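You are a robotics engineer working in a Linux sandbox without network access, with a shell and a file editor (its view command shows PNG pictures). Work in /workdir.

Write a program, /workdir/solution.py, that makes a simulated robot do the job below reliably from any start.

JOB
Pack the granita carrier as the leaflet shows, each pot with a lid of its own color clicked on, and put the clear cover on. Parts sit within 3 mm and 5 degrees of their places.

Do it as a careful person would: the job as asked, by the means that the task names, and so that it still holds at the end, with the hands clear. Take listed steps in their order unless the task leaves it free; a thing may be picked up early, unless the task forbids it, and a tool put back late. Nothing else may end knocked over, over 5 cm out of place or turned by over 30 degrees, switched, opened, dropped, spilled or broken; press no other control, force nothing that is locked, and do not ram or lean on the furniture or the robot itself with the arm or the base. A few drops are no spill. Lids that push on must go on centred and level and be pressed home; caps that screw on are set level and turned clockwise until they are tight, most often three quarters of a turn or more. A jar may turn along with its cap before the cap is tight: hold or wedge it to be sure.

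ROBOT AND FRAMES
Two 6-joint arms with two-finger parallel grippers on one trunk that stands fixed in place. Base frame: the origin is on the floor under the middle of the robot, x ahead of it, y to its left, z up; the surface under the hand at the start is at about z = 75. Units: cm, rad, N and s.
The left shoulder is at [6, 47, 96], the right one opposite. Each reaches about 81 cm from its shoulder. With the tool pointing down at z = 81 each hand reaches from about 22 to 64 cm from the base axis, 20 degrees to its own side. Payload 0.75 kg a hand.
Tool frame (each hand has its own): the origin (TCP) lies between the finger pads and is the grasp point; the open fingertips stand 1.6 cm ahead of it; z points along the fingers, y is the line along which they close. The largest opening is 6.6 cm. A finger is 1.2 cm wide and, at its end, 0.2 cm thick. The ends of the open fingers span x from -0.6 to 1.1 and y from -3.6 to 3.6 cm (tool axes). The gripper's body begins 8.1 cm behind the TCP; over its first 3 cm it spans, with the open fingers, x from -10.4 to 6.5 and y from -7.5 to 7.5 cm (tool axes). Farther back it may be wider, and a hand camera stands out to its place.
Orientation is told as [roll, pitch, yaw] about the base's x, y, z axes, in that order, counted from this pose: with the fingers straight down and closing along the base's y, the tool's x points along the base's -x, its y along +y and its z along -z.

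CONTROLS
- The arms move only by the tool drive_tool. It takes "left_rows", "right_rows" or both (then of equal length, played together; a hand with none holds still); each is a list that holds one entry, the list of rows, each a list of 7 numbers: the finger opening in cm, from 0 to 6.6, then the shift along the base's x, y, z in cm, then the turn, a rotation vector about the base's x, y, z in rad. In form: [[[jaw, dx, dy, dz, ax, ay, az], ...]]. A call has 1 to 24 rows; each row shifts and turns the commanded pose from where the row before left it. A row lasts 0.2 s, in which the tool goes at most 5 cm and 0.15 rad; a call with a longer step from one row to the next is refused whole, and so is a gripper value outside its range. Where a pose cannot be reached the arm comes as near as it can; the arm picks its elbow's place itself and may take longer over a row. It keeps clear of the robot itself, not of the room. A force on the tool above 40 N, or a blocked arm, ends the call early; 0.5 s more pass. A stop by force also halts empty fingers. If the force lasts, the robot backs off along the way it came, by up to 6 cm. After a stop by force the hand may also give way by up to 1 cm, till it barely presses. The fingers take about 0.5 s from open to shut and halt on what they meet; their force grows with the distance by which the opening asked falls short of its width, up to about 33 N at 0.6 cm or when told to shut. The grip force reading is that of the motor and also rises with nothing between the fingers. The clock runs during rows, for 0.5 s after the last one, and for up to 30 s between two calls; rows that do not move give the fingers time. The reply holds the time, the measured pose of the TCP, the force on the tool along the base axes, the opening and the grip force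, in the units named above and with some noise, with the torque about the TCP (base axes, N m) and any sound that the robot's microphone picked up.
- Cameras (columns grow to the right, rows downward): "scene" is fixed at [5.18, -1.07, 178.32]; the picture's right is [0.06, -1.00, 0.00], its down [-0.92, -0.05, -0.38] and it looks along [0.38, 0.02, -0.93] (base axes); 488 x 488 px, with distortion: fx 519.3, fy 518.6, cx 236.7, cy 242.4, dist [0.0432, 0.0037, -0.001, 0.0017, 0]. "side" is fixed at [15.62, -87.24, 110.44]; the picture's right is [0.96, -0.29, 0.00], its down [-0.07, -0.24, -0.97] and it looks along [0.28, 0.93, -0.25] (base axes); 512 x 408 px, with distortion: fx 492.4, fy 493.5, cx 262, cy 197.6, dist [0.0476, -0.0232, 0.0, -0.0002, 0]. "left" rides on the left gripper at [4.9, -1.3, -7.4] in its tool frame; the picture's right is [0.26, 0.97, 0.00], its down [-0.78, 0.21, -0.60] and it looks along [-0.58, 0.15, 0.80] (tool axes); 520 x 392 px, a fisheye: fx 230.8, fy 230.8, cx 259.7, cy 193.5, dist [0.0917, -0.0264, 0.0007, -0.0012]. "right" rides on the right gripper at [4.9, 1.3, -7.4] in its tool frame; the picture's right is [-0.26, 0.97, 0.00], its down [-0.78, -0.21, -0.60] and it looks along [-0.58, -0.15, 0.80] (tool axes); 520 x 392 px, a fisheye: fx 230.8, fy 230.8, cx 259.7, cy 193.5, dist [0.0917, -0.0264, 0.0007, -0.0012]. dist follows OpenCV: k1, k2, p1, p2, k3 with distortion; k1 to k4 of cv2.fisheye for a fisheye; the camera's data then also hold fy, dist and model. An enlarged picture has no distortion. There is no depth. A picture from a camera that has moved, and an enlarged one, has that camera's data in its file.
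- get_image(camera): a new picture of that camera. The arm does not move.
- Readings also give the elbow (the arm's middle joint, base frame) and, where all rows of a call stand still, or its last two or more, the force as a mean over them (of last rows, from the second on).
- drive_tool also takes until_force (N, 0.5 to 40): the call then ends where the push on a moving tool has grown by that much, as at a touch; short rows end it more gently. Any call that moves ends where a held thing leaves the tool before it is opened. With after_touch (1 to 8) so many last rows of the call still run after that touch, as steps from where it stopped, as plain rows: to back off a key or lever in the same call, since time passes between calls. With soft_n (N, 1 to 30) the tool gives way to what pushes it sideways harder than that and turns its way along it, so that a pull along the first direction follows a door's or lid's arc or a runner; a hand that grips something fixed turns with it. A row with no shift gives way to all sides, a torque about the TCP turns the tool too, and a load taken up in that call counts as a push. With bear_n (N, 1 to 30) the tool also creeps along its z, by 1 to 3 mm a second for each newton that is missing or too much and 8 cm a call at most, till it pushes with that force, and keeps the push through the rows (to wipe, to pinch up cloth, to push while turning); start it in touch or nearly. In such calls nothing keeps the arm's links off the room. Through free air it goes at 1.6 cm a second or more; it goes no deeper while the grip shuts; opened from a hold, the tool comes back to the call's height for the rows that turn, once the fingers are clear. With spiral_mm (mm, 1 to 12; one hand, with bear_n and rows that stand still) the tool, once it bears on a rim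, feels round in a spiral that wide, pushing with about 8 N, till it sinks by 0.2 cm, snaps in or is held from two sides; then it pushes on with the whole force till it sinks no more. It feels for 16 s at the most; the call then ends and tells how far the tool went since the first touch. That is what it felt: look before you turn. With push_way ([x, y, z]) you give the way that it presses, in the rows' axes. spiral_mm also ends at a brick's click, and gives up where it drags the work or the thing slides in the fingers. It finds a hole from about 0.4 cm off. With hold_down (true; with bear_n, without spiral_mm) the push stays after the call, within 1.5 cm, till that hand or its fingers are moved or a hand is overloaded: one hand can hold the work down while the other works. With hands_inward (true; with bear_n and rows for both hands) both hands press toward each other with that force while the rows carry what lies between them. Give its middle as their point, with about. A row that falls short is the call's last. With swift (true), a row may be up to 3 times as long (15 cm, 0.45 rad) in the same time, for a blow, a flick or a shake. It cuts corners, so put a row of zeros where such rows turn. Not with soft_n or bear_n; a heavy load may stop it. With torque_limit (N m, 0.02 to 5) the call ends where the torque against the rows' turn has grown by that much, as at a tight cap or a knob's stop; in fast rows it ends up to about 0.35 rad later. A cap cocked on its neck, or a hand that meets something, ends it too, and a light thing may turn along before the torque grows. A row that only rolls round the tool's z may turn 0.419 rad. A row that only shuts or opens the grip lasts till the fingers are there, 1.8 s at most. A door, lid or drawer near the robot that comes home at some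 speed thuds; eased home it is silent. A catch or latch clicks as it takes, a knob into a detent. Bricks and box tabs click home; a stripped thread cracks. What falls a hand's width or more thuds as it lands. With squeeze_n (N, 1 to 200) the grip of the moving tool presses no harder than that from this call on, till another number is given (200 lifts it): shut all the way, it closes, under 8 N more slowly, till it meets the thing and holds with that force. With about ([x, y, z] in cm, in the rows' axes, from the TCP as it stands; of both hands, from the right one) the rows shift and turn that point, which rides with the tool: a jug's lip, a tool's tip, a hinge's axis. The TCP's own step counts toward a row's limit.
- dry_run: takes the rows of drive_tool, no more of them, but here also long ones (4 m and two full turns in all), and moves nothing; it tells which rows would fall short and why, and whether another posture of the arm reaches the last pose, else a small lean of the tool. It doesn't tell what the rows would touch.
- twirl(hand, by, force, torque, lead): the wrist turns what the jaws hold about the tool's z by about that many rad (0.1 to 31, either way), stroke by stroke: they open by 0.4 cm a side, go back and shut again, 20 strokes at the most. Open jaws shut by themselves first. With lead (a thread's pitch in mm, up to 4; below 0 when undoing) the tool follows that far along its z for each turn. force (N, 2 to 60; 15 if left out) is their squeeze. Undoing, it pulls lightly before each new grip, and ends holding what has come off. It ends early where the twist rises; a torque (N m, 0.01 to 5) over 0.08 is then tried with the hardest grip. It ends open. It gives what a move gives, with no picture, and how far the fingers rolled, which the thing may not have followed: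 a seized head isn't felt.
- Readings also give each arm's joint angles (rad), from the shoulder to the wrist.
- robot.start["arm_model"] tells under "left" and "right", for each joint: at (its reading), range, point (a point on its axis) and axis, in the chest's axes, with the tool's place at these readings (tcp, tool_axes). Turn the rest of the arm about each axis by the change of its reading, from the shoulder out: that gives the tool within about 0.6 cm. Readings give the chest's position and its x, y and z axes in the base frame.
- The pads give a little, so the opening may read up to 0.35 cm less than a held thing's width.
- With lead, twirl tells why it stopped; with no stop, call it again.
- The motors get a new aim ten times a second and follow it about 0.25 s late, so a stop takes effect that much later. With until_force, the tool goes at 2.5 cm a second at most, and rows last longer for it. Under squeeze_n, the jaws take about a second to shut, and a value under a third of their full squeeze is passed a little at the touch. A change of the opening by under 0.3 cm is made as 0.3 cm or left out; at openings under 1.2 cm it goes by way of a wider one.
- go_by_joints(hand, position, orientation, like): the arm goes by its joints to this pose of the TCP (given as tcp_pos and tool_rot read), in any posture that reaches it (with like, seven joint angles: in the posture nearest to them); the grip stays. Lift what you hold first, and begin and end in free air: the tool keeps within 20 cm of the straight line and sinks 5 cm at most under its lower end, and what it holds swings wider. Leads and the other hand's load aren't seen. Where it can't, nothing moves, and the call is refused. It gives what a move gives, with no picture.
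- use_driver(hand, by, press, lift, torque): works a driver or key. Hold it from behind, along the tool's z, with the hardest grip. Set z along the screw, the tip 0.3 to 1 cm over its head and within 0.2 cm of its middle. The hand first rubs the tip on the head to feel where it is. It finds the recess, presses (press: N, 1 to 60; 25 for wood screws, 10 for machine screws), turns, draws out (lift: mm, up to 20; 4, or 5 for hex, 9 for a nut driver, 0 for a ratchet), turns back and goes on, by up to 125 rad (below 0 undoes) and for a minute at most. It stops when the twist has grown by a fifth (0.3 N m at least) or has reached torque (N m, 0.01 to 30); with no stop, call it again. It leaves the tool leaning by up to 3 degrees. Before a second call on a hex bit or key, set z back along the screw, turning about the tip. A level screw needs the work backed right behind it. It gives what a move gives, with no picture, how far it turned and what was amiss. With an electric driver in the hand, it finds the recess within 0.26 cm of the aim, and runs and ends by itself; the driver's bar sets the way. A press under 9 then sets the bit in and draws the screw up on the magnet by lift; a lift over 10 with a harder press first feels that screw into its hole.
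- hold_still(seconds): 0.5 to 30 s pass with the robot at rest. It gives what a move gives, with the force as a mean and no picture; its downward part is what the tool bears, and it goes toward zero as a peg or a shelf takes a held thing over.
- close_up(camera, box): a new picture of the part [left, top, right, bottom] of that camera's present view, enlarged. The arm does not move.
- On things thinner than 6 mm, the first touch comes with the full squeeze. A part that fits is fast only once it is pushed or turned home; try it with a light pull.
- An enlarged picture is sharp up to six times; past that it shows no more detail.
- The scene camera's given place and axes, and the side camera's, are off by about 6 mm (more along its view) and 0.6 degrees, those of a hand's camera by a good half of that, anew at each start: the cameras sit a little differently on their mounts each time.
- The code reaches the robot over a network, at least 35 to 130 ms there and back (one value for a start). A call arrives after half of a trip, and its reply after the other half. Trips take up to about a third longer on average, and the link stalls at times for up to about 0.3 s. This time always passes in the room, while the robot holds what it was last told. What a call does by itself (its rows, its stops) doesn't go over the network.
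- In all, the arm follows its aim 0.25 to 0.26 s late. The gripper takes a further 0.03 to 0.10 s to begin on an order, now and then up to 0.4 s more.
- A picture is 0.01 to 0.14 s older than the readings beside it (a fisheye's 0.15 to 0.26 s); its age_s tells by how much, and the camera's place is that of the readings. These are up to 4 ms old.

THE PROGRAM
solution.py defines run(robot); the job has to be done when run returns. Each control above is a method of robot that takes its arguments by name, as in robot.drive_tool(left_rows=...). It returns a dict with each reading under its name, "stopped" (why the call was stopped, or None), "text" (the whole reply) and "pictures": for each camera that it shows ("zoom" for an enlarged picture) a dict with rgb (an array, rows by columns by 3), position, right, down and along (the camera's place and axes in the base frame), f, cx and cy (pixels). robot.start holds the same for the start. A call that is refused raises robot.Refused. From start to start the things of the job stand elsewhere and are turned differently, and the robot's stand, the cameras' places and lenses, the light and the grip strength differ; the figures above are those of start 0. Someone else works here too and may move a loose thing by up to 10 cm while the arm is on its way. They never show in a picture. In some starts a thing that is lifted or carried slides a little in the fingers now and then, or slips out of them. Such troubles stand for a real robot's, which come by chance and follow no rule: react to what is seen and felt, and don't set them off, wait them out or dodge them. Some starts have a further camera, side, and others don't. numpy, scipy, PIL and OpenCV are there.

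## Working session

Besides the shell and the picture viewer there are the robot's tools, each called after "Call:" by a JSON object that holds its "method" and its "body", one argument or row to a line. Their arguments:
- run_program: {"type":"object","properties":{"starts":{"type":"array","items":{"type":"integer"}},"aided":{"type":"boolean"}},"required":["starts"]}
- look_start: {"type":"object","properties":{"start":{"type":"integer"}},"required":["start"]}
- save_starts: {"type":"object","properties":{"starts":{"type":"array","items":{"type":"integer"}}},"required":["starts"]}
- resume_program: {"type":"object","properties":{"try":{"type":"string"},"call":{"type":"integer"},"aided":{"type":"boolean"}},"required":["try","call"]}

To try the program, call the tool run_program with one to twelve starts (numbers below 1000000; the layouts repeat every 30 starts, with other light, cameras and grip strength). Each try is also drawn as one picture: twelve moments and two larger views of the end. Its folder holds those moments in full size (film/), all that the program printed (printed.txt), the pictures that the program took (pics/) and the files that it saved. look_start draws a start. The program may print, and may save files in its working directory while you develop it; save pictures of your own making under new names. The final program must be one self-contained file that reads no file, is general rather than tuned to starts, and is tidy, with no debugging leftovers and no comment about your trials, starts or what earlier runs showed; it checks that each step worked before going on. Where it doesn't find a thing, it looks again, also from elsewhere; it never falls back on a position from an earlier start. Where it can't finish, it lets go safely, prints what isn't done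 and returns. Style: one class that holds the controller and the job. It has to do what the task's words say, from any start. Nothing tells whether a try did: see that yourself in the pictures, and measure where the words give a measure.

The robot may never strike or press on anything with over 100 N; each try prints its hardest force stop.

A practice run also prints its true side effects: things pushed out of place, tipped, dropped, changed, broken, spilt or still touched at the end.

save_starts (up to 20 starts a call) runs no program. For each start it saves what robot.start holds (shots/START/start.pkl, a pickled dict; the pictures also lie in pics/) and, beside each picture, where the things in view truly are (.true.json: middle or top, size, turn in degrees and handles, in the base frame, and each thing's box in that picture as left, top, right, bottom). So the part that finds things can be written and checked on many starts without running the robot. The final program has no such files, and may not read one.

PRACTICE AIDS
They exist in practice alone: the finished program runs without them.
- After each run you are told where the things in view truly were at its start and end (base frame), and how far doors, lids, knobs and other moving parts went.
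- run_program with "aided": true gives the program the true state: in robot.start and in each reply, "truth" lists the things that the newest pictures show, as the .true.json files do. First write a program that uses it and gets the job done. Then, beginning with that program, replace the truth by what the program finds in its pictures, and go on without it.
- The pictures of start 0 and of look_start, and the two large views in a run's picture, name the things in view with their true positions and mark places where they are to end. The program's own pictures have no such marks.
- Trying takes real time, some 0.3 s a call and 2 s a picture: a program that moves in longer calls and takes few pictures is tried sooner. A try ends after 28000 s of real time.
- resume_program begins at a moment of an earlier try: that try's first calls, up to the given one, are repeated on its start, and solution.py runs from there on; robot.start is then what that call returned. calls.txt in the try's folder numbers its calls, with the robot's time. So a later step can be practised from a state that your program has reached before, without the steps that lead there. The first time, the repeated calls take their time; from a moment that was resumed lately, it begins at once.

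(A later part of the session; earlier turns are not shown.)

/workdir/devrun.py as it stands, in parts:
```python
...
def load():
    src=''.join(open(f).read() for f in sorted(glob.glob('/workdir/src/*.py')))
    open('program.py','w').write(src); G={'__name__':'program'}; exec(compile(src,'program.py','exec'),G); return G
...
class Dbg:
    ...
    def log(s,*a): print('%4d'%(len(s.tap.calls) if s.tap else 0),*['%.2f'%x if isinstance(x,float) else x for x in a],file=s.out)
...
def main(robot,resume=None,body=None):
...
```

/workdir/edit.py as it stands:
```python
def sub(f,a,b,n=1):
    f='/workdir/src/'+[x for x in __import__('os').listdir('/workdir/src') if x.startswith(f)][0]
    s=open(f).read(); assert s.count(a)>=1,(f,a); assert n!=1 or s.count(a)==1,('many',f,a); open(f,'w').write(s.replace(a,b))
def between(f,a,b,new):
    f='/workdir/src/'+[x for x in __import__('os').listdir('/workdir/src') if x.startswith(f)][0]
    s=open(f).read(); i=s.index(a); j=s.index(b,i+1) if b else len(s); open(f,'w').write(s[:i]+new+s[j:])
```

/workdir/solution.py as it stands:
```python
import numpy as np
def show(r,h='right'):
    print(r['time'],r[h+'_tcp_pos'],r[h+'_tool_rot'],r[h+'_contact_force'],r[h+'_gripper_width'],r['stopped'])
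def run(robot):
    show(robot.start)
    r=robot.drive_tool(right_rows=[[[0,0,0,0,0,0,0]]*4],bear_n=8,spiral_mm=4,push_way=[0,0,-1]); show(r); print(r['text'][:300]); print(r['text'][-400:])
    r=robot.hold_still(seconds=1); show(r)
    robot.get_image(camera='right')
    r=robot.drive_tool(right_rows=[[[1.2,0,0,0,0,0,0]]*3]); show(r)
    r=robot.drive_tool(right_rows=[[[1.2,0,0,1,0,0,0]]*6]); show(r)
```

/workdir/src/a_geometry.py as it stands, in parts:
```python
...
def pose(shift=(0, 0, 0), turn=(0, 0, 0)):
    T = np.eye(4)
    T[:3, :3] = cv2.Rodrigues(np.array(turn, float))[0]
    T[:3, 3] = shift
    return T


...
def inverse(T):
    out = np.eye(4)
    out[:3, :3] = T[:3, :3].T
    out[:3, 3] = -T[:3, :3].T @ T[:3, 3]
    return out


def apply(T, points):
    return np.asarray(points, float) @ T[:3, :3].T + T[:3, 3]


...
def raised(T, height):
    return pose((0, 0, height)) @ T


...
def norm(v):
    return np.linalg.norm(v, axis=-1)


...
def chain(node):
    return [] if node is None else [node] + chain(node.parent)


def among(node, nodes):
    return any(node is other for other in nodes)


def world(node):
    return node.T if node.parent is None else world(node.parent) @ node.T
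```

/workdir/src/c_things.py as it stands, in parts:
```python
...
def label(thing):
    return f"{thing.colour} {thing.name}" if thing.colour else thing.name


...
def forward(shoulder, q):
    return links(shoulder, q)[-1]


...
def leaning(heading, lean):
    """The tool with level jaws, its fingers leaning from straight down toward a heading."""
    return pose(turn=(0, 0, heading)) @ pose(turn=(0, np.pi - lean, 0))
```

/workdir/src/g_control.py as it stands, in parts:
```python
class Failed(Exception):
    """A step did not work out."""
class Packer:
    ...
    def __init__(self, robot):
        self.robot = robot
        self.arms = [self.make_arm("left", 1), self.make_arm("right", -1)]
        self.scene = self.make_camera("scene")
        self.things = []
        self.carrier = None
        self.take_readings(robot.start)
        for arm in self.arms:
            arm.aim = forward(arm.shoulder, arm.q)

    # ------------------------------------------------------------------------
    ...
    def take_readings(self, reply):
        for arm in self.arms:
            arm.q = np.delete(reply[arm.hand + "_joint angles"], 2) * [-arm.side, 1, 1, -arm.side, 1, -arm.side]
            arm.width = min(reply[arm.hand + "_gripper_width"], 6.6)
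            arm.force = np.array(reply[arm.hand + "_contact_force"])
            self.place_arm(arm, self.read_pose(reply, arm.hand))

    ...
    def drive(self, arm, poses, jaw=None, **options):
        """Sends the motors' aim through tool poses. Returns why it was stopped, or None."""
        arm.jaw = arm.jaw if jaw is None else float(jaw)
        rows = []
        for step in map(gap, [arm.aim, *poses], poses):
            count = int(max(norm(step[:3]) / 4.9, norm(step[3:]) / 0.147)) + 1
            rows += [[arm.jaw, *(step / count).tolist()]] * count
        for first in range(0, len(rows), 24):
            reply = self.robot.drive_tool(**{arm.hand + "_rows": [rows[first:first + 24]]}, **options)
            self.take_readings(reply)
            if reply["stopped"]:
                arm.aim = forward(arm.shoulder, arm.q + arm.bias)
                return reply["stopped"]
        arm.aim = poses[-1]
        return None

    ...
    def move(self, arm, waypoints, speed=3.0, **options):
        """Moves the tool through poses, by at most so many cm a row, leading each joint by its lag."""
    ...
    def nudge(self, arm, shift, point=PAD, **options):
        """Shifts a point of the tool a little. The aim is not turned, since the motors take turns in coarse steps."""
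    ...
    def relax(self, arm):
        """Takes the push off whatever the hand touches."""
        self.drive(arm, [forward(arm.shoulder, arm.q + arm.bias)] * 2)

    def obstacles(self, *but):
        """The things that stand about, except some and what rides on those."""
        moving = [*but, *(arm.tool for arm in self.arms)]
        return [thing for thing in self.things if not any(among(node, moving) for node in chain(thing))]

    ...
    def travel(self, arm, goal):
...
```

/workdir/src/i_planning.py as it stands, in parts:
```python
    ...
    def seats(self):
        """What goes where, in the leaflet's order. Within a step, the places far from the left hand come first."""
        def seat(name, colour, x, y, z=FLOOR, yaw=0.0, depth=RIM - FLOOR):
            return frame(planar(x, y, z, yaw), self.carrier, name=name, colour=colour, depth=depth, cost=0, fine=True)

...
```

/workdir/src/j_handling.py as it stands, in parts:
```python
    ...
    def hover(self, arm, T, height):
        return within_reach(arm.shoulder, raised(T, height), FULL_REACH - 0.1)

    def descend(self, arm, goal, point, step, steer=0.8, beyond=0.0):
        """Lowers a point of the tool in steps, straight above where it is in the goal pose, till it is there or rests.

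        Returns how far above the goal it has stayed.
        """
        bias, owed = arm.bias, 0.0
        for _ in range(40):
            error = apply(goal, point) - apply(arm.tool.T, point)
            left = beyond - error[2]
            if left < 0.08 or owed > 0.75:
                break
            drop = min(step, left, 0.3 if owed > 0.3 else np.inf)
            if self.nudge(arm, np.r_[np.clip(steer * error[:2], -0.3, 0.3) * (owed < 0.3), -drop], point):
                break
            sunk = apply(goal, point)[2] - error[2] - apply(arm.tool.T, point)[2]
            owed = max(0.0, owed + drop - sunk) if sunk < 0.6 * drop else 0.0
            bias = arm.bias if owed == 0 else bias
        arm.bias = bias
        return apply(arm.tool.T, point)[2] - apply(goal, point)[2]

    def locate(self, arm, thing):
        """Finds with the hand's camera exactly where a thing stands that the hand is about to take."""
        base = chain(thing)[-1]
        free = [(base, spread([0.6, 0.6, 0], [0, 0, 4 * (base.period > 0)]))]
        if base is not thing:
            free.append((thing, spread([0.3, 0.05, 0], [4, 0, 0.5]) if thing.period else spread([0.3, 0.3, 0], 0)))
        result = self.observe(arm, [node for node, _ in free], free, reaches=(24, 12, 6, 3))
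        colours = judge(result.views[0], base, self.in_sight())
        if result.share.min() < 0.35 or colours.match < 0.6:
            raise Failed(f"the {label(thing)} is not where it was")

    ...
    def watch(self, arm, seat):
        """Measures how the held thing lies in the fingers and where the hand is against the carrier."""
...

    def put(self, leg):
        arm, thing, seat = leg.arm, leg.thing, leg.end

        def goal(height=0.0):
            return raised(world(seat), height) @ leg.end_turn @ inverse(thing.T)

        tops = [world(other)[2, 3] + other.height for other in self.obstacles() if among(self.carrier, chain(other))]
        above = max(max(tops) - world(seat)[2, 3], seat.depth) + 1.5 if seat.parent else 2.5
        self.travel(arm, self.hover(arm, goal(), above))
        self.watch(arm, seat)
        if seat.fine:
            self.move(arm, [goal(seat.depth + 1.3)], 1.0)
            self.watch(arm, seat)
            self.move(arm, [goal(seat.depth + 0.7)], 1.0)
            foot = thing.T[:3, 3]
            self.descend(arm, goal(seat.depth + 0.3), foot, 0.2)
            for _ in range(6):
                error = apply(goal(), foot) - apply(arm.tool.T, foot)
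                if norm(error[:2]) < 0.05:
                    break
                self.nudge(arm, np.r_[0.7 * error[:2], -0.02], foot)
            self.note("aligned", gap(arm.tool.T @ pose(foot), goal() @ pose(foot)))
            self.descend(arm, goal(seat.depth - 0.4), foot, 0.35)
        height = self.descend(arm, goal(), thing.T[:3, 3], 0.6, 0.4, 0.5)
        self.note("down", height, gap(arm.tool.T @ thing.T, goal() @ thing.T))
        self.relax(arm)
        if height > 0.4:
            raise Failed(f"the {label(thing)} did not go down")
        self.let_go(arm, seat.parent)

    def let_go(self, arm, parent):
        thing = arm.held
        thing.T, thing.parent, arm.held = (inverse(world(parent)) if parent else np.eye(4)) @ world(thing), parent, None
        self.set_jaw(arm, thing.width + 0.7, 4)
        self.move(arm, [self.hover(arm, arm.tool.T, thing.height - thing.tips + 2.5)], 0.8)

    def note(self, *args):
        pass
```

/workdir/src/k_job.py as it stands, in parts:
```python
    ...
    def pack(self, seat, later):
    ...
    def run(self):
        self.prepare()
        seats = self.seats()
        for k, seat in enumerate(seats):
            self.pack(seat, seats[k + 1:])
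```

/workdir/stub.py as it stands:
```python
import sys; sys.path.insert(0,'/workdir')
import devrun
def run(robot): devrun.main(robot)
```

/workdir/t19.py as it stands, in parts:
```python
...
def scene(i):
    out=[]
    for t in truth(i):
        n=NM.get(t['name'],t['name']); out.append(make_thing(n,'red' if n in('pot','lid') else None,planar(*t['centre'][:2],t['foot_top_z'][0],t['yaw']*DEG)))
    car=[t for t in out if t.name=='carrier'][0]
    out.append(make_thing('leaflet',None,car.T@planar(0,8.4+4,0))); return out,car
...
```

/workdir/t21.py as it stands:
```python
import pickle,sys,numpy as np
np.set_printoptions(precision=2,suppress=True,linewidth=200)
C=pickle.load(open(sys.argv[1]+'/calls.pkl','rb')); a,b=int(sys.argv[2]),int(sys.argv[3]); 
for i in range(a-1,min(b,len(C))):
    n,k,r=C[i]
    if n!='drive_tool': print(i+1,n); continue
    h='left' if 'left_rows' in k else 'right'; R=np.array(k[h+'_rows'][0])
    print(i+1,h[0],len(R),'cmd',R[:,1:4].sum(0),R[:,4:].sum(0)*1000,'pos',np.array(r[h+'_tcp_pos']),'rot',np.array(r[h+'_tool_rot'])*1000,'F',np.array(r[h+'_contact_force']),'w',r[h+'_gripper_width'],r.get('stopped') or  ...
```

```bash
cd /workdir && cp stub.py solution.py && cat truths.py && python3 - <<'E'
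import json,glob
f=sorted(glob.glob('shots/5/pics/*scene.true.json'))[0]
d=json.load(open(f)); print(type(d)); 
L=d if isinstance(d,list) else d.get('things',d)
for t in L[:3]+L[-3:]: print(t)
E
```

```text
import json,glob,numpy as np
def truth(i):
    T={}
    for f in glob.glob(f'/workdir/shots/{i}/pics/*.true.json'):
        for t in json.load(open(f))['things']:
            T[(t['name'],tuple(t['centre']))]=t
    return list(T.values())
<class 'dict'>
{'name': 'carrier base', 'centre': [51.3, -13.9, 77.1], 'size': [25.4, 16.8, 4.2], 'yaw': -79.0, 'tilt': 0, 'foot_top_z': [75.0, 79.2], 'box': [195, 154, 316, 255]}
{'name': 'long divider', 'centre': [36.9, -13.0, 77.8], 'size': [17.5, 0.4, 3.2], 'yaw': -90.0, 'tilt': 0, 'foot_top_z': [76.2, 79.4], 'box': [230, 257, 275, 271]}
{'name': 'short divider', 'centre': [32.1, -6.4, 77.8], 'size': [11.5, 0.4, 3.2], 'yaw': -90.0, 'tilt': 0, 'foot_top_z': [76.2, 79.4], 'box': [219, 279, 268, 294]}
{'name': 'carrier cover', 'centre': [49.5, -43.9, 79.3], 'size': [25.3, 16.6, 8.6], 'yaw': -1.0, 'tilt': 0, 'foot_top_z': [75.0, 83.6], 'box': [327, 125, 429, 242]}
{'name': 'pot lid', 'centre': [49.0, 18.3, 75.8], 'size': [5.4, 5.4, 1.7], 'yaw': 6.0, 'tilt': 0, 'foot_top_z': [75.0, 76.7]}
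{'name': 'pot lid', 'centre': [29.7, 6.0, 75.8], 'size': [5.4, 5.4, 1.7], 'yaw': 142.0, 'tilt': 0, 'foot_top_z': [75.0, 76.7], 'box': [184, 298, 207, 321]}
```

```bash
cd /workdir && python3 - <<'E'
import pickle,glob,collections
S=collections.Counter()
for f in glob.glob('runs/*/calls.pkl'):
    try: C=pickle.load(open(f,'rb'))
    except Exception as e: continue
    for c in C:
        try:
            r=c[2]
            if r.get('stopped'): S[r['stopped']]+=1
        except Exception: pass
print(S)
E
grep -rh "stopped" runs/*/printed.txt | cut -c1-250 | sort | uniq -c | head
```

```text
Counter()
      1 150.3 [50.52, -15.51, 79.08] [0.0, -0.162, 1.738] [-2.4, -1.1, 0.9] 0.28 stopped in row 4 (right hand): it sank and bears again, or is held from two sides; the commanded pose is now the measured one
      1 stopped in row 4 (right hand): it sank and bears again, or is held from two sides; the commanded pose is now the measured one
```

```bash
cd /workdir && cat > solution.py <<'E'
import numpy as np
def show(tag,r,h='right'):
    print(tag,r['time'],r[h+'_tcp_pos'],r[h+'_tool_rot'],r[h+'_contact_force'],r['stopped'],[l for l in r['text'].split('\n')[20:] if not l.startswith(('chest','right_','right joints','stopped','left'))])
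def run(robot):
    Z=[0]*7
    show('s',robot.start)
    show('bear3',robot.drive_tool(right_rows=[[Z]*2],bear_n=3,push_way=[0,0,-1]))
    show('still',robot.hold_still(seconds=1))
    show('bear3',robot.drive_tool(right_rows=[[Z]*6],bear_n=3,push_way=[0,0,-1]))
    show('still',robot.hold_still(seconds=1))
    show('bear15',robot.drive_tool(right_rows=[[Z]*6],bear_n=15,push_way=[0,0,-1]))
    show('still',robot.hold_still(seconds=1))
    show('up',robot.drive_tool(right_rows=[[[0,0,0,1,0,0,0]]*4]))
    show('down',robot.drive_tool(right_rows=[[[0,0,0,-.4,0,0,0]]*5]))
    show('until',robot.drive_tool(right_rows=[[[0,0,0,-.2,0,0,0]]*15],until_force=4))
    show('still',robot.hold_still(seconds=1))
    show('up',robot.drive_tool(right_rows=[[[0,0,0,1,0,0,0]]*4]))
E
```

```text
(no output)
```

Call:
{"method": "resume_program", "body": {
  "try": "013_start5",
  "call": 82
}}

```text
start 5: the program ran to its end; ended at 152 s after 11 calls; force stops 0; side effects: cc long is still touched; picture: runs/015_start5/film.png
truly, at the start (base frame, cm): carrier base middle [51.3, -13.9, 77.1], turned -79.0 degrees; long divider middle [36.9, -13.0, 77.8], turned -90.0 degrees; short divider middle [32.1, -6.4, 77.8], turned -90.0 degrees; freezer pack middle [40.1, -31.5, 78.1], turned 172.0 degrees; short divider middle [32.1, -19.6, 77.8], turned -90.0 degrees; freezer pack middle [54.7, -30.8, 78.1], turned -5.0 degrees; spoon packet middle [33.5, -42.5, 77.8], turned 92.0 degrees; granita pot middle [60.7, 30.4, 77.7], turned -150.0 degrees; granita pot middle [59.3, 12.1, 77.7], turned 84.0 degrees; granita pot middle [74.6, 20.4, 77.7], turned -102.0 degrees; granita pot middle [49.7, 9.8, 77.7], turned -168.0 degrees; granita pot middle [50.1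, 28.3, 77.7], turned -87.0 degrees; granita pot middle [61.3, 22.6, 77.7], turned -68.0 degrees; carrier cover middle [49.5, -43.9, 79.3], turned -1.0 degrees; pot lid middle [49.0, 18.3, 75.8], turned 6.0 degrees; pot lid middle [29.7, 6.0, 75.8], turned 142.0 degrees
truly, at the end (base frame, cm): carrier base middle [50.7, -14.2, 77.1], turned -79.0 degrees; long divider middle [49.7, -14.5, 80.1], turned -79.0 degrees; short divider middle [32.1, -6.4, 77.8], turned -90.0 degrees; freezer pack middle [40.1, -31.5, 78.1], turned 172.0 degrees; short divider middle [32.1, -19.6, 77.8], turned -90.0 degrees; freezer pack middle [54.7, -30.8, 78.1], turned -5.0 degrees; spoon packet middle [33.5, -42.5, 77.8], turned 92.0 degrees; granita pot middle [60.7, 30.4, 77.7], turned -150.0 degrees; granita pot middle [59.3, 12.1, 77.7], turned 84.0 degrees; granita pot middle [74.6, 20.4, 77.7], turned -102.0 degrees; granita pot middle [49.7, 9.8, 77.7], turned -168.0 degrees; granita pot middle [50.1, 28.3, 77.7], turned -87.0 degrees; granita pot middle [61.3, 22.6, 77.7], turned -68.0 degrees; carrier cover middle [49.5, -43.9, 79.3], turned -1.0 degrees; pot lid middle [49.0, 18.3, 75.8], turned 6.0 degrees; pot lid middle [29.7, 6.0, 75.8], turned 142.0 degrees
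s 135.5 [50.37, -15.49, 82.9] [0.024, -0.156, 1.735] [4.3, 2.2, 3.3] None []
bear3 136.5 [50.41, -15.47, 82.63] [0.021, -0.155, 1.735] [0.7, 0.4, 3.4] None []
still 138.0 [50.38, -15.47, 82.58] [0.021, -0.155, 1.735] [1.0, 0.0, 4.7] None []
bear3 139.8 [50.47, -15.45, 81.71] [0.017, -0.156, 1.735] [2.1, 1.2, 4.0] None []
still 141.3 [50.47, -15.46, 81.67] [0.017, -0.156, 1.735] [1.0, 0.4, 4.3] None []
bear15 143.0 [50.59, -15.37, 79.09] [0.011, -0.159, 1.735] [-0.5, -1.2, 17.6] None []
still 144.6 [50.59, -15.37, 79.09] [0.011, -0.159, 1.735] [-1.2, -1.1, 18.4] None []
up 145.9 [50.01, -15.76, 79.94] [0.049, -0.138, 1.731] [6.1, 3.5, -8.5] None []
down 147.4 [50.15, -15.6, 79.79] [0.036, -0.141, 1.733] [-2.2, -2.4, 5.8] None []
until 149.4 [50.13, -15.62, 79.11] [0.03, -0.145, 1.733] [4.2, 2.7, 2.4] stopped in row 7 (right hand): the force on the tool changed by as much as was asked; the commanded pose now lies on the row's line, as far along as the tool got []
still 151.0 [50.12, -15.62, 79.11] [0.03, -0.145, 1.733] [2.6, 1.1, 1.0] None []
up 152.3 [49.97, -15.78, 81.66] [0.051, -0.134, 1.733] [3.8, 2.4, -8.6] None []
```

```bash
cd /workdir && cp stub.py solution.py && python3 - <<'E'
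from edit import *
sub('g_','''                arm.aim = forward(arm.shoulder, arm.q + arm.bias)
                return reply["stopped"]''','''                arm.aim = forward(arm.shoulder, arm.q)
                return reply["stopped"]''')
sub('g_','''            self.take_readings(reply)
            if reply["stopped"]:''','''            self.take_readings(reply)
            self.reply = reply["text"]
            if reply["stopped"]:''')
between('j_','    def descend(','    def locate(','''    def descend(self, arm, goal, point, step, steer=0.8):
        """Lowers a point of the tool in steps, straight above where it is in the goal pose, till it is there or rests.

        Returns how far above the goal it has stayed.
        """
        bias, owed = arm.bias, 0.0
        for _ in range(40):
            error = apply(goal, point) - apply(arm.tool.T, point)
            if error[2] > -0.08 or owed > 0.55:
                break
            drop = 0.3 if owed else np.clip(-error[2], 0.15, step)
            if self.nudge(arm, np.r_[np.clip(steer * error[:2], -0.3, 0.3) * (not owed), -drop], point):
                break
            sunk = apply(goal, point)[2] - error[2] - apply(arm.tool.T, point)[2]
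            owed = owed + min(drop - sunk, 0.3) if sunk < 0.4 * drop else 0.0
            bias = bias if owed else arm.bias
        arm.bias = bias
        return apply(arm.tool.T, point)[2] - apply(goal, point)[2]

    def feel_in(self, arm, force, width):
        """Presses down and feels round in a spiral, so many mm wide, till the held thing sinks."""
        self.drive(arm, [arm.aim] * 4, bear_n=force, spiral_mm=width, push_way=[0, 0, -1])
        self.note("spiral", [line for line in self.reply.split("\\n") if "since the first" in line])

''')
between('j_','''            self.note("aligned"''','    def let_go(','''            self.note("aligned", gap(arm.tool.T @ pose(foot), goal() @ pose(foot)))
            self.descend(arm, goal(seat.depth - 0.7), foot, 0.3)
        foot = thing.T[:3, 3]
        height = self.descend(arm, goal(-0.3), foot, 0.7, 0.4) - 0.3
        self.note("down", height, gap(arm.tool.T @ thing.T, goal() @ thing.T))
        for _ in range(3):
            if height > 0.35 or thing.name == "lid":
                self.feel_in(arm, 20 if thing.name == "lid" else 8, 3)
                height = (arm.tool.T @ thing.T)[2, 3] - (goal() @ thing.T)[2, 3]
                self.note("felt", height, gap(arm.tool.T @ thing.T, goal() @ thing.T))
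            if thing.name == "lid":
                break
        self.relax(arm)
        if seat.fine:
            self.watch(arm, seat)
            self.note("seen", gap(arm.tool.T @ thing.T, goal() @ thing.T))
        if height > 0.4 and thing.name != "lid":
            raise Failed(f"the {label(thing)} did not go down")
        self.let_go(arm, seat.parent)

''')
sub('k_','''            self.pack(seat, seats[k + 1:])''','''            if sum(thing.packed for thing in self.things) <= k:
                self.pack(seat, seats[k + 1:])''')
E
cat > solution.py <<'E'
import sys; sys.path.insert(0,'/workdir')
import devrun
def run(robot): devrun.main(robot,resume='/workdir/runs/013_start5/states/0066.pkl')
E
cat stub.py
```

```text
import sys; sys.path.insert(0,'/workdir')
import devrun
def run(robot): devrun.main(robot)
```

Call:
{"method": "resume_program", "body": {
  "try": "013_start5",
  "call": 66
}}

```text
start 5: the program ran to its end; ended at 194 s after 31 calls; force stops 0; side effects: cc long is still touched; picture: runs/016_start5/film.png
truly, at the start (base frame, cm): carrier base middle [51.3, -13.9, 77.1], turned -79.0 degrees; long divider middle [36.9, -13.0, 77.8], turned -90.0 degrees; short divider middle [32.1, -6.4, 77.8], turned -90.0 degrees; freezer pack middle [40.1, -31.5, 78.1], turned 172.0 degrees; short divider middle [32.1, -19.6, 77.8], turned -90.0 degrees; freezer pack middle [54.7, -30.8, 78.1], turned -5.0 degrees; spoon packet middle [33.5, -42.5, 77.8], turned 92.0 degrees; granita pot middle [60.7, 30.4, 77.7], turned -150.0 degrees; granita pot middle [59.3, 12.1, 77.7], turned 84.0 degrees; granita pot middle [74.6, 20.4, 77.7], turned -102.0 degrees; granita pot middle [49.7, 9.8, 77.7], turned -168.0 degrees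; granita pot middle [50.1, 28.3, 77.7], turned -87.0 degrees; granita pot middle [61.3, 22.6, 77.7], turned -68.0 degrees; carrier cover middle [49.5, -43.9, 79.3], turned -1.0 degrees; pot lid middle [49.0, 18.3, 75.8], turned 6.0 degrees; pot lid middle [29.7, 6.0, 75.8], turned 142.0 degrees
truly, at the end (base frame, cm): carrier base middle [51.3, -13.8, 77.1], turned -79.0 degrees; long divider middle [51.1, -13.9, 79.1], turned -78.0 degrees; short divider middle [32.1, -6.4, 77.8], turned -90.0 degrees; freezer pack middle [40.1, -31.5, 78.1], turned 172.0 degrees; short divider middle [32.0, -19.6, 77.8], turned -90.0 degrees; freezer pack middle [54.7, -30.8, 78.1], turned -5.0 degrees; spoon packet middle [33.5, -42.5, 77.8], turned 92.0 degrees; granita pot middle [60.7, 30.4, 77.7], turned -150.0 degrees; granita pot middle [59.3, 12.1, 77.7], turned 84.0 degrees; granita pot middle [74.6, 20.4, 77.7], turned -102.0 degrees; granita pot middle [49.7, 9.8, 77.7], turned -168.0 degrees; granita pot middle [50.1, 28.3, 77.7], turned -87.0 degrees; granita pot middle [61.3, 22.6, 77.7], turned -68.0 degrees; carrier cover middle [49.5, -43.9, 79.3], turned -1.0 degrees; pot lid middle [49.0, 18.3, 75.8], turned 6.0 degrees; pot lid middle [29.7, 6.0, 75.8], turned 142.0 degrees
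EXC  line 1366, in pack
    self.put(leg)
    ~~~~~~~~^^^^^
  File "program.py", line 1329, in put
    raise Failed(f"the {label(thing)} did not go down")
program.Failed: the long divider did not go down
```

```bash
cd /workdir && grep -v '^  File\|^    ' runs/016_start5/log.txt | cut -c1-260; python3 t21.py runs/016_start5 10 31
```

```text
   0 PACK long divider None call 66 t 6
   0 leg long divider right 7.50 0.35 [ 50.68 -14.26  76.  ]
   2   obs [1] share [0.88 0.55] n [114  57] fix [ 0.03  0.03  3.07 -0.32  0.16  0.  ] rack [ 0.42 -0.51 -0.    0.    0.   -0.44] long  [-0.76 -0.41  0.   -0.34  0.    0.23] w 2.39
   4   obs [2] share [0.64 0.82] n [67 75] fix [-0.03  0.03  1.11  0.09  0.11 -0.  ] rack [ 0.46  0.45  0.    0.   -0.    0.54] long  [-0.09  0.45 -0.   -0.06 -0.   -0.4 ] w 2.39
  12   obs [3, 4] share [0.99 0.91] n [101 452] fix [ 0.35  0.81  0.11 -0.01  0.01  0.09] long  [-0.02 -0.05  1.39 -0.23 -0.47 -0.01] carri [-0.11  0.19 -0.   -0.   -0.    0.09] w 0.28
  15   obs [5, 6] share [0.97 0.93] n [104 453] fix [ 0.35  0.95 -0.19  0.01  0.06  0.08] long  [ 0.43  0.12  0.28  0.06 -0.87  0.19] carri [-0.01  0.01 -0.   -0.   -0.    0.02] w 0.28
  18 aligned [ -0.13   0.4  -34.97  -0.16   0.19  -0.  ]
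  25 down 2.95 [ -4.11  -2.32 -29.52  -0.84   1.04  -0.03]
  26    STOP stopped in row 4 (right hand): it sank and bears again, or is held from two sides; the commanded pose is now the measured one
  26 spiral ['the right tool went since the first touch: [0.29, -0.04, -1.81]']
  26 felt 1.16 [ -6.51  -1.78 -11.56  -0.59   0.95  -0.72]
  27 spiral ['the right tool went since the first touch: [-0.03, -0.01, -0.06]']
  27 felt 1.14 [ -8.63  -2.46 -11.37  -1.59   3.07  -0.79]
  28 spiral ['the right tool went since the first touch: [0.01, 0.02, -0.04]']
  28 felt 1.09 [ -8.63  -2.63 -10.95  -1.57   2.68  -0.37]
  31   obs [7, 8] share [1.   0.92] n [ 43 403] fix [ 0.53  0.85 -0.56  0.04 -0.18  0.05] long  [-0.27 -0.27  1.53  0.19 -4.03 -0.83] carri [-0.15  0.07 -0.   -0.   -0.   -0.01] w 0.28
  31 seen [ -9.56  -2.42 -12.41  -6.28   3.63   0.43]
  31 Traceback (most recent call last):
program.Failed: the long divider did not go down

  31 END t 57
10 r 8 cmd [13.18 -1.56 -0.48] [-17.3   20.26 200.19] pos [ 50.41 -15.46  84.04] rot [  25. -150. 1726.] F [1.1 0.7 4.1] w 0.28  
11 get_image
12 close_up
13 r 2 cmd [ 0.23 -0.1  -0.3 ] [-9.2  -2.72  7.17] pos [ 50.32 -15.54  83.34] rot [  33. -145. 1735.] F [-13.9  -7.8   1.3] w 0.28  
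14 get_image
15 close_up
16 r 2 cmd [ 0.17  0.4  -0.16] [-11.47 -15.82  -8.07] pos [ 50.57 -15.4   83.23] rot [  24. -131. 1730.] F [-13.2  -8.5   1.3] w 0.28  
17 r 2 cmd [-0.02 -0.5   0.  ] [0. 0. 0.] pos [ 50.57 -15.54  82.93] rot [  25. -131. 1731.] F [6.5 4.6 2.1] w 0.28  
18 r 2 cmd [-0.23  0.29 -0.36] [0. 0. 0.] pos [ 50.6  -15.54  82.76] rot [  20. -131. 1729.] F [5.6 3.  2.5] w 0.28  
19 r 2 cmd [-0.08 -0.01 -0.58] [0. 0. 0.] pos [ 50.63 -15.52  82.47] rot [  14. -135. 1728.] F [1.3 1.  5.8] w 0.28  
20 r 2 cmd [-0.09 -0.03 -0.48] [0. 0. 0.] pos [ 50.7  -15.49  82.31] rot [   7. -136. 1730.] F [1.6 0.7 6.1] w 0.28  
21 r 2 cmd [-0.12 -0.03 -0.3 ] [0. 0. 0.] pos [ 50.71 -15.48  82.21] rot [   7. -138. 1730.] F [ 5.8  3.7 10.6] w 0.28  
22 r 2 cmd [-0.04 -0.03 -0.46] [0. 0. 0.] pos [ 50.74 -15.47  82.2 ] rot [   2. -140. 1729.] F [ 5.7  2.3 14.9] w 0.28  
23 r 2 cmd [ 0.   0.  -0.3] [0. 0. 0.] pos [ 50.8  -15.43  82.19] rot [  -4. -141. 1728.] F [ 4.2  1.3 18. ] w 0.28  
24 r 2 cmd [0.5  0.16 0.57] [0. 0. 0.] pos [ 50.94 -15.32  82.2 ] rot [   3. -140. 1731.] F [-13.4  -8.1   9.9] w 0.28  
25 r 2 cmd [ 0.07  0.04 -0.29] [0. 0. 0.] pos [ 50.96 -15.31  82.2 ] rot [   3. -140. 1731.] F [-12.   -8.5  13.1] w 0.28  
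26 r 4 cmd [0. 0. 0.] [0. 0. 0.] pos [ 51.23 -15.35  80.41] rot [   5. -136. 1742.] F [2.4 1.5 1.1] w 0.28 stopped in row 4 (right hand): it sank and bears again, or is held from two sides; the commanded pose is now the measured one {'bear_n': 8, 'spiral_mm': 3, 'push_way': [0, 0, -1]}
27 r 4 cmd [0. 0. 0.] [0. 0. 0.] pos [ 51.34 -15.35  80.36] rot [ -35. -146. 1747.] F [15.3  8.3  8.6] w 0.28  {'bear_n': 8, 'spiral_mm': 3, 'push_way': [0, 0, -1]}
28 r 4 cmd [0. 0. 0.] [0. 0. 0.] pos [ 51.35 -15.33  80.32] rot [ -28. -147. 1739.] F [10.6  4.1 11.5] w 0.28  {'bear_n': 8, 'spiral_mm': 3, 'push_way': [0, 0, -1]}
29 r 2 cmd [0.48 0.23 0.99] [ 24.26 -50.84 -10.39] pos [ 51.31 -15.35  80.32] rot [ -59. -154. 1740.] F [11.3  6.5  5.4] w 0.28  
30 get_image
31 close_up
```

```bash
cd /workdir && python3 - <<'E'
from edit import *
between('j_','    def put(','    def let_go(','''    def align(self, arm, goal, point):
        """Shifts the tool till a point of it is where it is in the goal pose."""
        for _ in range(6):
            error = apply(goal, point) - apply(arm.tool.T, point)
            if norm(error[:2]) < 0.06 and error[2] > -0.2:
                break
            self.nudge(arm, np.r_[0.7 * error[:2], np.clip(0.6 * error[2], -0.4, 0.1)], point)

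    def insert(self, arm, leg):
        """One attempt to bring the held thing from just above its seat down into it."""
        thing, seat = arm.held, leg.end

        def goal(height=0.0):
            return raised(world(seat), height) @ leg.end_turn @ inverse(thing.T)

        def error():
            return gap(goal() @ thing.T, arm.tool.T @ thing.T)

        self.move(arm, [goal(seat.depth + 1.3)], 1.0)
        self.watch(arm, seat)
        self.move(arm, [goal(seat.depth + 0.7)], 1.0)
        self.align(arm, goal(seat.depth + 0.1), thing.T[:3, 3])
        self.note("aligned", error())
        for _ in range(3):
            before = error()[2]
            self.feel_in(arm, 8, 3)
            self.note("felt", error())
            if not 0.3 < error()[2] < before - 0.5 or norm(error()[:2]) > 0.35:
                break
        self.watch(arm, seat)
        self.note("seen", error())
        return error()[2] < 0.3 and norm(error()[:2]) < 0.3

    def put(self, leg):
        arm, thing, seat = leg.arm, leg.thing, leg.end

        def goal(height=0.0):
            return raised(world(seat), height) @ leg.end_turn @ inverse(thing.T)

        tops = [world(other)[2, 3] + other.height for other in self.obstacles() if among(self.carrier, chain(other))]
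        above = max(max(tops) - world(seat)[2, 3], seat.depth) + 1.5 if seat.parent else 2.5
        self.travel(arm, self.hover(arm, goal(), above))
        self.watch(arm, seat)
        for _ in range(self.cycles):
            self.note("RESULT", self.insert(arm, leg))
            self.move(arm, [raised(arm.tool.T, goal(seat.depth + 1.3)[2, 3] - arm.tool.T[2, 3])], 0.6)
            self.watch(arm, seat)
        raise Failed("test")

''')
sub('j_','''    def note(self, *args):''','''    cycles = 8

    def note(self, *args):''')
E
cat > lg.py <<'E'
import sys,re
pat=sys.argv[2] if len(sys.argv)>2 else None
for l in open('/workdir/runs/'+sys.argv[1]+'/log.txt'):
    if l.startswith('  File') or re.match(r'^    \S|^     +[~^]',l) and not re.match(r'^ +\d+ ',l): continue
    l=re.sub(r' +',' ',l).replace('[ ','[').replace(' ]',']').replace('stopped in row ','r').replace('; the commanded pose is now the measured one','').replace('it sank and bears again, or is held from two sides','sank/held').replace('tool went since the first touch','')
    if pat is None or re.search(pat,l): print(l.rstrip()[:230])
E
```

```text
(no output)
```

Call:
{"method": "resume_program", "body": {
  "try": "013_start5",
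  "call": 66
}}

```text
start 5: the program ran to its end; ended at 340 s after 113 calls; force stops 1, the hardest at 40 N; side effects: cc long is still touched; picture: runs/017_start5/film.png
truly, at the start (base frame, cm): carrier base middle [51.3, -13.9, 77.1], turned -79.0 degrees; long divider middle [36.9, -13.0, 77.8], turned -90.0 degrees; short divider middle [32.1, -6.4, 77.8], turned -90.0 degrees; freezer pack middle [40.1, -31.5, 78.1], turned 172.0 degrees; short divider middle [32.1, -19.6, 77.8], turned -90.0 degrees; freezer pack middle [54.7, -30.8, 78.1], turned -5.0 degrees; spoon packet middle [33.5, -42.5, 77.8], turned 92.0 degrees; granita pot middle [60.7, 30.4, 77.7], turned -150.0 degrees; granita pot middle [59.3, 12.1, 77.7], turned 84.0 degrees; granita pot middle [74.6, 20.4, 77.7], turned -102.0 degrees; granita pot middle [49.7, 9.8, 77.7], turned -168.0 degrees; granita pot middle [50.1, 28.3, 77.7], turned -87.0 degrees; granita pot middle [61.3, 22.6, 77.7], turned -68.0 degrees; carrier cover middle [49.5, -43.9, 79.3], turned -1.0 degrees; pot lid middle [49.0, 18.3, 75.8], turned 6.0 degrees; pot lid middle [29.7, 6.0, 75.8], turned 142.0 degrees
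truly, at the end (base frame, cm): carrier base middle [51.2, -13.9, 77.1], turned -79.0 degrees; long divider middle [50.1, -14.1, 77.7], turned -79.0 degrees; short divider middle [32.1, -6.4, 77.8], turned -90.0 degrees; freezer pack middle [40.1, -31.5, 78.1], turned 172.0 degrees; short divider middle [32.1, -19.6, 77.8], turned -90.0 degrees; freezer pack middle [54.7, -30.8, 78.1], turned -5.0 degrees; spoon packet middle [33.5, -42.5, 77.8], turned 92.0 degrees; granita pot middle [60.7, 30.4, 77.7], turned -150.0 degrees; granita pot middle [59.3, 12.1, 77.7], turned 84.0 degrees; granita pot middle [74.6, 20.4, 77.7], turned -102.0 degrees; granita pot middle [49.7, 9.8, 77.7], turned -168.0 degrees; granita pot middle [50.1, 28.3, 77.7], turned -87.0 degrees; granita pot middle [61.3, 22.6, 77.7], turned -68.0 degrees; carrier cover middle [49.5, -43.9, 79.3], turned -1.0 degrees; pot lid middle [49.0, 18.3, 75.8], turned 6.0 degrees; pot lid middle [29.7, 6.0, 75.8], turned 142.0 degrees
EXC ^^^^^^^
  File "program.py", line 1289, in watch
    raise Failed(f"the {label(thing)} or its place is not where it should be")
program.Failed: the long divider or its place is not where it should be
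```

```bash
cd /workdir && python3 lg.py 017_start5; python3 t21.py runs/017_start5 16 60 | grep -v "get_image\|close_up" | cut -c1-150
```

```text
 0 PACK long divider None call 66 t 5
 0 leg long divider right 7.50 0.35 [50.68 -14.26 76.]
 2 obs [1] share [0.89 0.44] n [111 39] fix [0.03 0.04 2.42 -0.2 0.24 0.] rack [0.62 -0.47 -0. 0. 0. -0.3] long [-0.5 -0.17 0. -0.26 -0. 0.17] w 2.39
 4 obs [2] share [0.75 0.7] n [69 74] fix [-0. 0.05 1.18 0.09 0.06 -0.] rack [0.77 0.08 -0. 0. -0. 0.1] long [-0.32 -0.02 -0. 0.08 -0. -0.02] w 2.39
 14 obs [3, 4] share [0.98 0.92] n [102 458] fix [0.42 1.08 -0.04 -0.02 0.03 -0.02] long [0.72 -0.11 0.8 -0.19 -0.59 -0.03] carri [-0.11 0.18 -0. -0. -0. 0.1] w 0.28
 17 obs [5, 6] share [0.99 0.92] n [88 456] fix [0.4 1.01 -0.21 -0. 0.11 0.07] long [0.11 -0.05 0.08 -0.01 0.18 -0.09] carri [-0.01 -0.01 -0. -0. -0. -0.01] w 0.28
 22 aligned [0.38 -0.35 33.02 -0.17 0.87 -0.49]
 23 STOP r4 (right hand): sank/held
 23 spiral ['the right : [0.34, 0.0, -1.82]']
 23 felt [6.92 1.99 11.04 0.4 -0.04 0.14]
 25 obs [7, 8] share [1. 0.92] n [73 422] fix [0.36 1.05 -0.35 0.09 -0.18 -0.06] long [0.7 -0.2 2.24 -0.36 -6.53 -0.15] carri [-0.04 0.01 -0. -0. -0. 0.] w 0.28
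 25 seen [7.18 2.74 13.18 6.98 0.51 -0.12]
 25 RESULT False
 28 obs [9, 10] share [0.99 0.92] n [75 456] fix [0.72 0.96 -0.81 -0.02 0.12 0.13] long [1.26 0. 1.09 0.14 -2.39 -0.16] carri [0.03 0.05 0. -0. -0. -0.01] w 0.28
 31 obs [11, 12] share [0.97 0.93] n [68 431] fix [0.51 0.92 -0.15 -0.09 0.01 -0.03] long [0.54 0.19 -0.25 0.23 -1.33 0.29] carri [-0.02 -0.04 -0. -0. 0. -0.01] w 0.28
 34 aligned [0.42 -0.06 34.91 0.23 -0.21 -0.01]
 35 STOP r4 (right hand): sank/held
 35 spiral ['the right : [-0.37, -0.24, -3.02]']
 35 felt [-0.36 -1.13 -1.25 -0.55 -1.03 -0.07]
 37 obs [13, 14] share [1. 0.93] n [39 384] fix [0.7 0.68 -0.54 0.07 -0.19 -0.16] long [0.41 0.17 0.38 0.27 -1.14 0.21] carri [0.04 -0.15 -0. -0. -0. -0.08] w 0.28
 37 seen [-0.14 -0.78 -1.25 0.68 -0.76 0.09]
 37 RESULT True
 40 obs [15, 16] share [0.97 0.91] n [65 440] fix [0.26 0.54 -1.24 -0.21 0.28 -0.1] long [0.42 -0.16 3.05 -0.57 -1.66 -0.29] carri [-0.02 0.08 -0. -0. -0. 0.06] w 0.28
 43 obs [17, 18] share [0.95 0.92] n [60 434] fix [0.64 0.88 -0.44 -0.13 -0.14 -0.15] long [0.18 0.26 -1.61 0.31 -0.02 0.43] carri [0.02 -0.03 -0. -0. 0. -0.02] w 0.28
 46 aligned [0.31 0. 34.44 -0.18 0.37 -0.6]
 47 STOP r4 (right hand): sank/held
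 47 spiral ['the right : [0.5, 0.02, -1.71]']
 47 felt [8.81 1.87 12.63 0.06 -0.37 0.11]
 49 obs [19, 20] share [0.97 0.93] n [61 399] fix [0.54 0.8 -0.53 -0.05 -0.01 -0.22] long [0.96 -0.49 1.43 -0.49 -5.8 -0.46] carri [-0.02 -0.06 -0. -0. 0. -0.06] w 0.28
 49 seen [8.93 2.95 13.97 5.94 0.34 -0.35]
 49 RESULT False
 52 obs [21, 22] share [0.94 0.91] n [62 418] fix [0.58 0.81 -0.23 -0.04 -0.05 -0.06] long [0.09 -0.08 0.47 0.1 -0.37 -0.45] carri [0. 0.1 0. -0. 0. 0.02] w 0.28
 55 obs [23, 24] share [0.9 0.93] n [56 449] fix [0.31 0.99 -0.56 0.05 0. -0.2] long [1. 0.08 0.33 0.15 -2.2 0.22] carri [0.03 -0.1 -0. -0. -0. -0.05] w 0.28
 62 aligned [1.33 1.05 33.29 0.12 0.03 -0.26]
 63 STOP r4 (right hand): sank/held
 63 spiral ['the right : [-0.45, -0.26, -3.05]']
 63 felt [-0.36 -1.3 -1.65 -1.34 -0.9 -0.13]
 65 obs [25, 26] share [0.93 0.94] n [39 434] fix [0.36 0.83 -0.64 0.05 -0.21 -0.18] long [0.08 -0.04 -0.11 0.12 0.08 -0.14] carri [0.05 -0.17 0. -0. -0. 0.] w 0.28
 65 seen [-0.02 -1.34 -1.86 -1.44 -1.01 -0.26]
 65 RESULT True
 68 obs [27, 28] share [0.9 0.95] n [55 491] fix [0.28 1. -0.51 -0.06 -0.07 -0.13] long [0.54 -0.08 -0.03 -0.09 -1.12 0.11] carri [0.29 -0.48 0. -0. -0. -0.03] w 0.28
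 71 obs [29, 30] share [0.92 0.95] n [57 479] fix [0.28 0.81 -0.48 0.04 -0.07 -0.17] long [0.12 0.04 0.09 0.09 -0.23 0.03] carri [-0. 0.01 -0. -0. -0. 0.01] w 0.28
 76 aligned [-0.07 0.03 33.64 0.26 -0.46 0.47]
 77 STOP r4 (right hand): sank/held
 77 spiral ['the right : [-0.31, -0.16, -1.15]']
 77 felt [0.79 0.27 17.1 0.8 -2.15 0.67]
 78 spiral ['the right : [-0.01, 0.01, -0.17]']
 78 felt [2.09 0.4 14.97 0.1 -2.72 1.21]
 80 obs [31, 32] share [0.8 0.95] n [35 476] fix [0.33 0.49 -0.52 0. -0.27 -0.16] long [-0.48 0.53 0.12 0.79 4.94 0.78] carri [0.02 0. 0. -0. -0. 0.01] w 0.28
 80 seen [1.76 -0.5 15.01 -4.96 -3.08 1.86]
 80 RESULT False
 83 obs [33, 34] share [0.9 0.94] n [52 482] fix [0.55 0.53 -0.52 0.01 -0.14 -0.1] long [-0.84 -0.04 0.31 -0.36 1.35 -0.58] carri [0. 0. 0. -0. -0. -0.01] w 0.28
 86 obs [35, 36] share [0.92 0.95] n [57 457] fix [0.4 1.04 -0.24 -0.07 -0.12 -0.16] long [-1.13 0.06 0.21 -0.35 1.73 0.12] carri [-0.01 0.03 -0. -0. -0. 0.03] w 0.28
 90 aligned [0.34 -0.09 33.97 -0.11 0.45 -0.13]
 91 STOP r4 (right hand): sank/held
 91 spiral ['the right : [0.04, -0.02, -0.55]']
 91 felt [1.63 0.82 21.94 0.1 -0.13 0.7]
 92 spiral ['the right : [0.07, -0.03, -0.49]']
 92 felt [3.35 0.04 16.63 -1.34 -1.19 2.94]
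 93 spiral ['the right : [0.02, 0.01, -0.06]']
 93 felt [3.74 0.26 16.02 -1.33 -1.19 2.42]
 95 obs [37, 38] share [0.97 0.94] n [56 421] fix [0.49 0.79 -0.44 -0.14 -0.11 -0.12] long [-0.62 0.23 -1.32 0.5 5. 0.88] carri [-0.02 -0.05 -0. -0. -0. -0.02] w 0.28
 95 seen [3.71 -0.64 14.43 -6.42 -1.69 3.31]
 95 RESULT False
 98 obs [39, 40] share [0.93 0.93] n [52 480] fix [0.57 0.97 -0.18 -0.09 -0.07 -0.07] long [-0.32 -0.15 0.29 -0.19 0.36 -0.64] carri [-0. 0. -0. -0. -0. 0.01] w 0.28
 101 obs [41, 42] share [0.76 0.91] n [57 455] fix [1.36 0.23 0.92 -0.11 -0.01 0.01] long [-0.39 -0.1 -0.8 -0.07 1.6 -0.12] carri [-0.04 0.11 -0. -0. -0. 0.09] w 0.28
 107 aligned [-0.3 -0.35 32.09 0.04 0.16 -0.21]
 108 spiral ['the right : [-0.13, 0.02, -0.04]']
 108 felt [0.32 0.77 0.46 0.27 -2.39 0.5]
 110 obs [43, 44] share [0.95 0.79] n [19 345] fix [3.86 -1.75 3.33 -0.04 -0.32 -0.18] long [-0.2 0.01 0.34 0.53 0.08 -0.46] carri [-0.08 -0.08 -0. -0. -0. -0.06] w 0.28
 110 seen [-0.03 0.87 -0.81 0.17 -2.2 -0.1]
 110 RESULT True
 111 STOP r3 (right hand): the force on the tool passed its limit at 40 N (the readings are from after the stop)
 113 obs [45, 46] share [0. 0.75] n [0 314] fix [0.31 0.06 1.47 -0.06 -0.07 0.03] long [0. 0. 0. 0. 0. 0.] carri [0.18 -0.51 0. -0. -0. -0.14] w 0.29
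 113 Traceback (most recent call last):
program.Failed: the long divider or its place is not where it should be

 113 END t 187
18 r 2 cmd [-0.42 -0.84 -2.4 ] [-16.58  44.9  -16.68] pos [ 50.37 -15.61  83.  ] rot [  30. -147. 1730.] F [1.  0.4 3.5] w 0.28  
19 r 2 cmd [0.45 0.18 0.07] [0. 0. 0.] pos [ 50.52 -15.59  82.68] rot [  35. -145. 1730.] F [-14.3  -8.9   1.1] w 0.28  
20 r 2 cmd [ 0.08  0.01 -0.14] [0. 0. 0.] pos [ 50.71 -15.57  82.6 ] rot [  35. -145. 1728.] F [-14.9  -8.2   0.9] w 0.28  
21 r 2 cmd [-0.42  0.18  0.28] [0. 0. 0.] pos [ 50.61 -15.63  82.47] rot [  40. -143. 1723.] F [ 9.5  4.3 -0.5] w 0.28  
22 r 2 cmd [ 0.2   0.16 -0.43] [0. 0. 0.] pos [ 50.67 -15.61  82.45] rot [  39. -145. 1723.] F [-9.3 -6.1  1.8] w 0.28  
23 r 4 cmd [0. 0. 0.] [0. 0. 0.] pos [ 51.31 -15.41  80.24] rot [  21. -152. 1735.] F [1.7 1.  0.5] w 0.28 stopped in row 4 (right hand): it sank and 
26 r 7 cmd [0.54 0.24 5.72] [ 20.98 -39.3    2.7 ] pos [ 51.55 -15.24  84.53] rot [   2. -157. 1744.] F [ 6.1  4.  -6.9] w 0.28  
29 r 6 cmd [-1.49 -0.08 -2.58] [-187.49   17.55    4.52] pos [ 50.5  -15.2   83.72] rot [  23.   12. 1747.] F [-14.5 -10.9  -0.8] w 0.28  
32 r 2 cmd [ 0.08 -0.09 -0.84] [-17.79  -6.21  -9.03] pos [ 50.6  -15.43  83.06] rot [  23.   29. 1737.] F [-7.  -4.9  2.8] w 0.28  
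33 r 2 cmd [-0.3  -0.11 -0.2 ] [0. 0. 0.] pos [ 50.33 -15.54  82.46] rot [  26.   31. 1737.] F [7.2 5.  1.1] w 0.28  
34 r 2 cmd [ 0.24  0.21 -0.21] [0. 0. 0.] pos [ 50.52 -15.38  82.47] rot [  21.   30. 1737.] F [-14.  -11.5   1.5] w 0.28  
35 r 4 cmd [0. 0. 0.] [0. 0. 0.] pos [ 50.41 -15.46  78.86] rot [   9.   47. 1733.] F [6.  3.9 0. ] w 0.28 stopped in row 4 (right hand): it sank and 
38 r 9 cmd [0.31 0.14 5.83] [ 15.63 -16.35  -1.23] pos [ 50.56 -15.35  83.31] rot [  12.   47. 1733.] F [13.7  9.4 -5.9] w 0.28  
41 r 3 cmd [-0.46  0.05 -1.54] [-56.55  27.01   8.99] pos [ 50.36 -15.27  83.53] rot [  17.   78. 1742.] F [-14.7 -12.    0.3] w 0.28  
44 r 2 cmd [ 0.23 -0.27 -0.77] [ -1.24  13.22 -16.1 ] pos [ 50.47 -15.4   82.79] rot [  31.   82. 1731.] F [-12.7  -9.6   0.9] w 0.28  
45 r 2 cmd [-0.15  0.38 -0.37] [0. 0. 0.] pos [ 50.47 -15.41  82.4 ] rot [  35.   84. 1725.] F [-13.7  -9.5   2.6] w 0.28  
46 r 2 cmd [ 0.01  0.07 -0.14] [0. 0. 0.] pos [ 50.5  -15.33  82.32] rot [  35.   84. 1725.] F [-13.6 -10.9   1.1] w 0.28  
47 r 4 cmd [0. 0. 0.] [0. 0. 0.] pos [ 51.33 -15.15  80.13] rot [  21.   82. 1735.] F [1.  0.2 2.3] w 0.28 stopped in row 4 (right hand): it sank and 
50 r 7 cmd [0.23 0.14 4.32] [ 12.88 -13.23   3.88] pos [ 51.27 -15.13  82.99] rot [  30.   85. 1736.] F [ 3.4  2.6 -8.4] w 0.28  
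53 r 5 cmd [-1.28 -0.05 -1.29] [-125.67    3.81   16.35] pos [ 50.46 -15.07  83.62] rot [  26.  192. 1758.] F [-14.9 -13.2   0.6] w 0.28  
56 r 3 cmd [-0.05 -0.14 -0.96] [-40.33  -2.8   -9.02] pos [ 50.4  -15.26  82.64] rot [  33.  227. 1745.] F [-16.2 -13.    1. ] w 0.28  
57 r 2 cmd [ 0.06  0.07 -0.36] [0. 0. 0.] pos [ 50.5  -15.13  82.26] rot [  33.  230. 1745.] F [-16.8 -13.5   1. ] w 0.28  
58 r 2 cmd [-0.01 -0.32  0.43] [0. 0. 0.] pos [ 50.47 -15.17  82.21] rot [  35.  232. 1745.] F [8.2 7.6 0.7] w 0.28  
59 r 2 cmd [-0.1   0.08 -0.04] [0. 0. 0.] pos [ 50.38 -15.26  82.1 ] rot [  38.  234. 1745.] F [10.   7.6 -1.8] w 0.28  
60 r 2 cmd [-0.07  0.1  -0.16] [0. 0. 0.] pos [ 50.27 -15.36  81.86] rot [  44.  237. 1747.] F [12.1  9.8 -0.3] w 0.28  
```

```bash
cd /workdir && cat > solution.py <<'E'
import sys; sys.path.insert(0,'/workdir')
import devrun, numpy as np
def body(G,P,D):
    globals().update({k:v for k,v in G.items() if not k.startswith('__')})
    arm=P.arms[1]; arm.parked=False
    P.travel(arm,pose((50.5,-15.5,90))@leaning(1.73,8*DEG))
    rad=np.array([.82,.58,0]); tan=np.array([-.58,.82,0]); up=np.array([0,0,1.])
    for name,step,n in (('diag',.05*rad+.04*tan-.1*up,26),('down',-.15*up,14),('in',-.07*rad-.07*up,22)):
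        D.log(name)
        for k in range(n):
            T0=arm.tool.T; q0=arm.q
            P.drive(arm,[pose(step)@arm.aim]*2)
            d=apply(arm.tool.T,(0,0,3.2))-apply(T0,(0,0,3.2))
            D.log('move',(np.array([d@rad,d@tan,d[2]])*10).round(1),'lag',(P.lag(arm)*1000).round(0),'dq',((arm.q-q0)*1000).round(1),'aimerr',(gap(arm.aim,forward(arm.shoulder,arm.q))[3:]*1000).round(0))
def run(robot): devrun.main(robot,resume='/workdir/runs/013_start5/states/0066.pkl',body=body)
E
```

```text
(no output)
```

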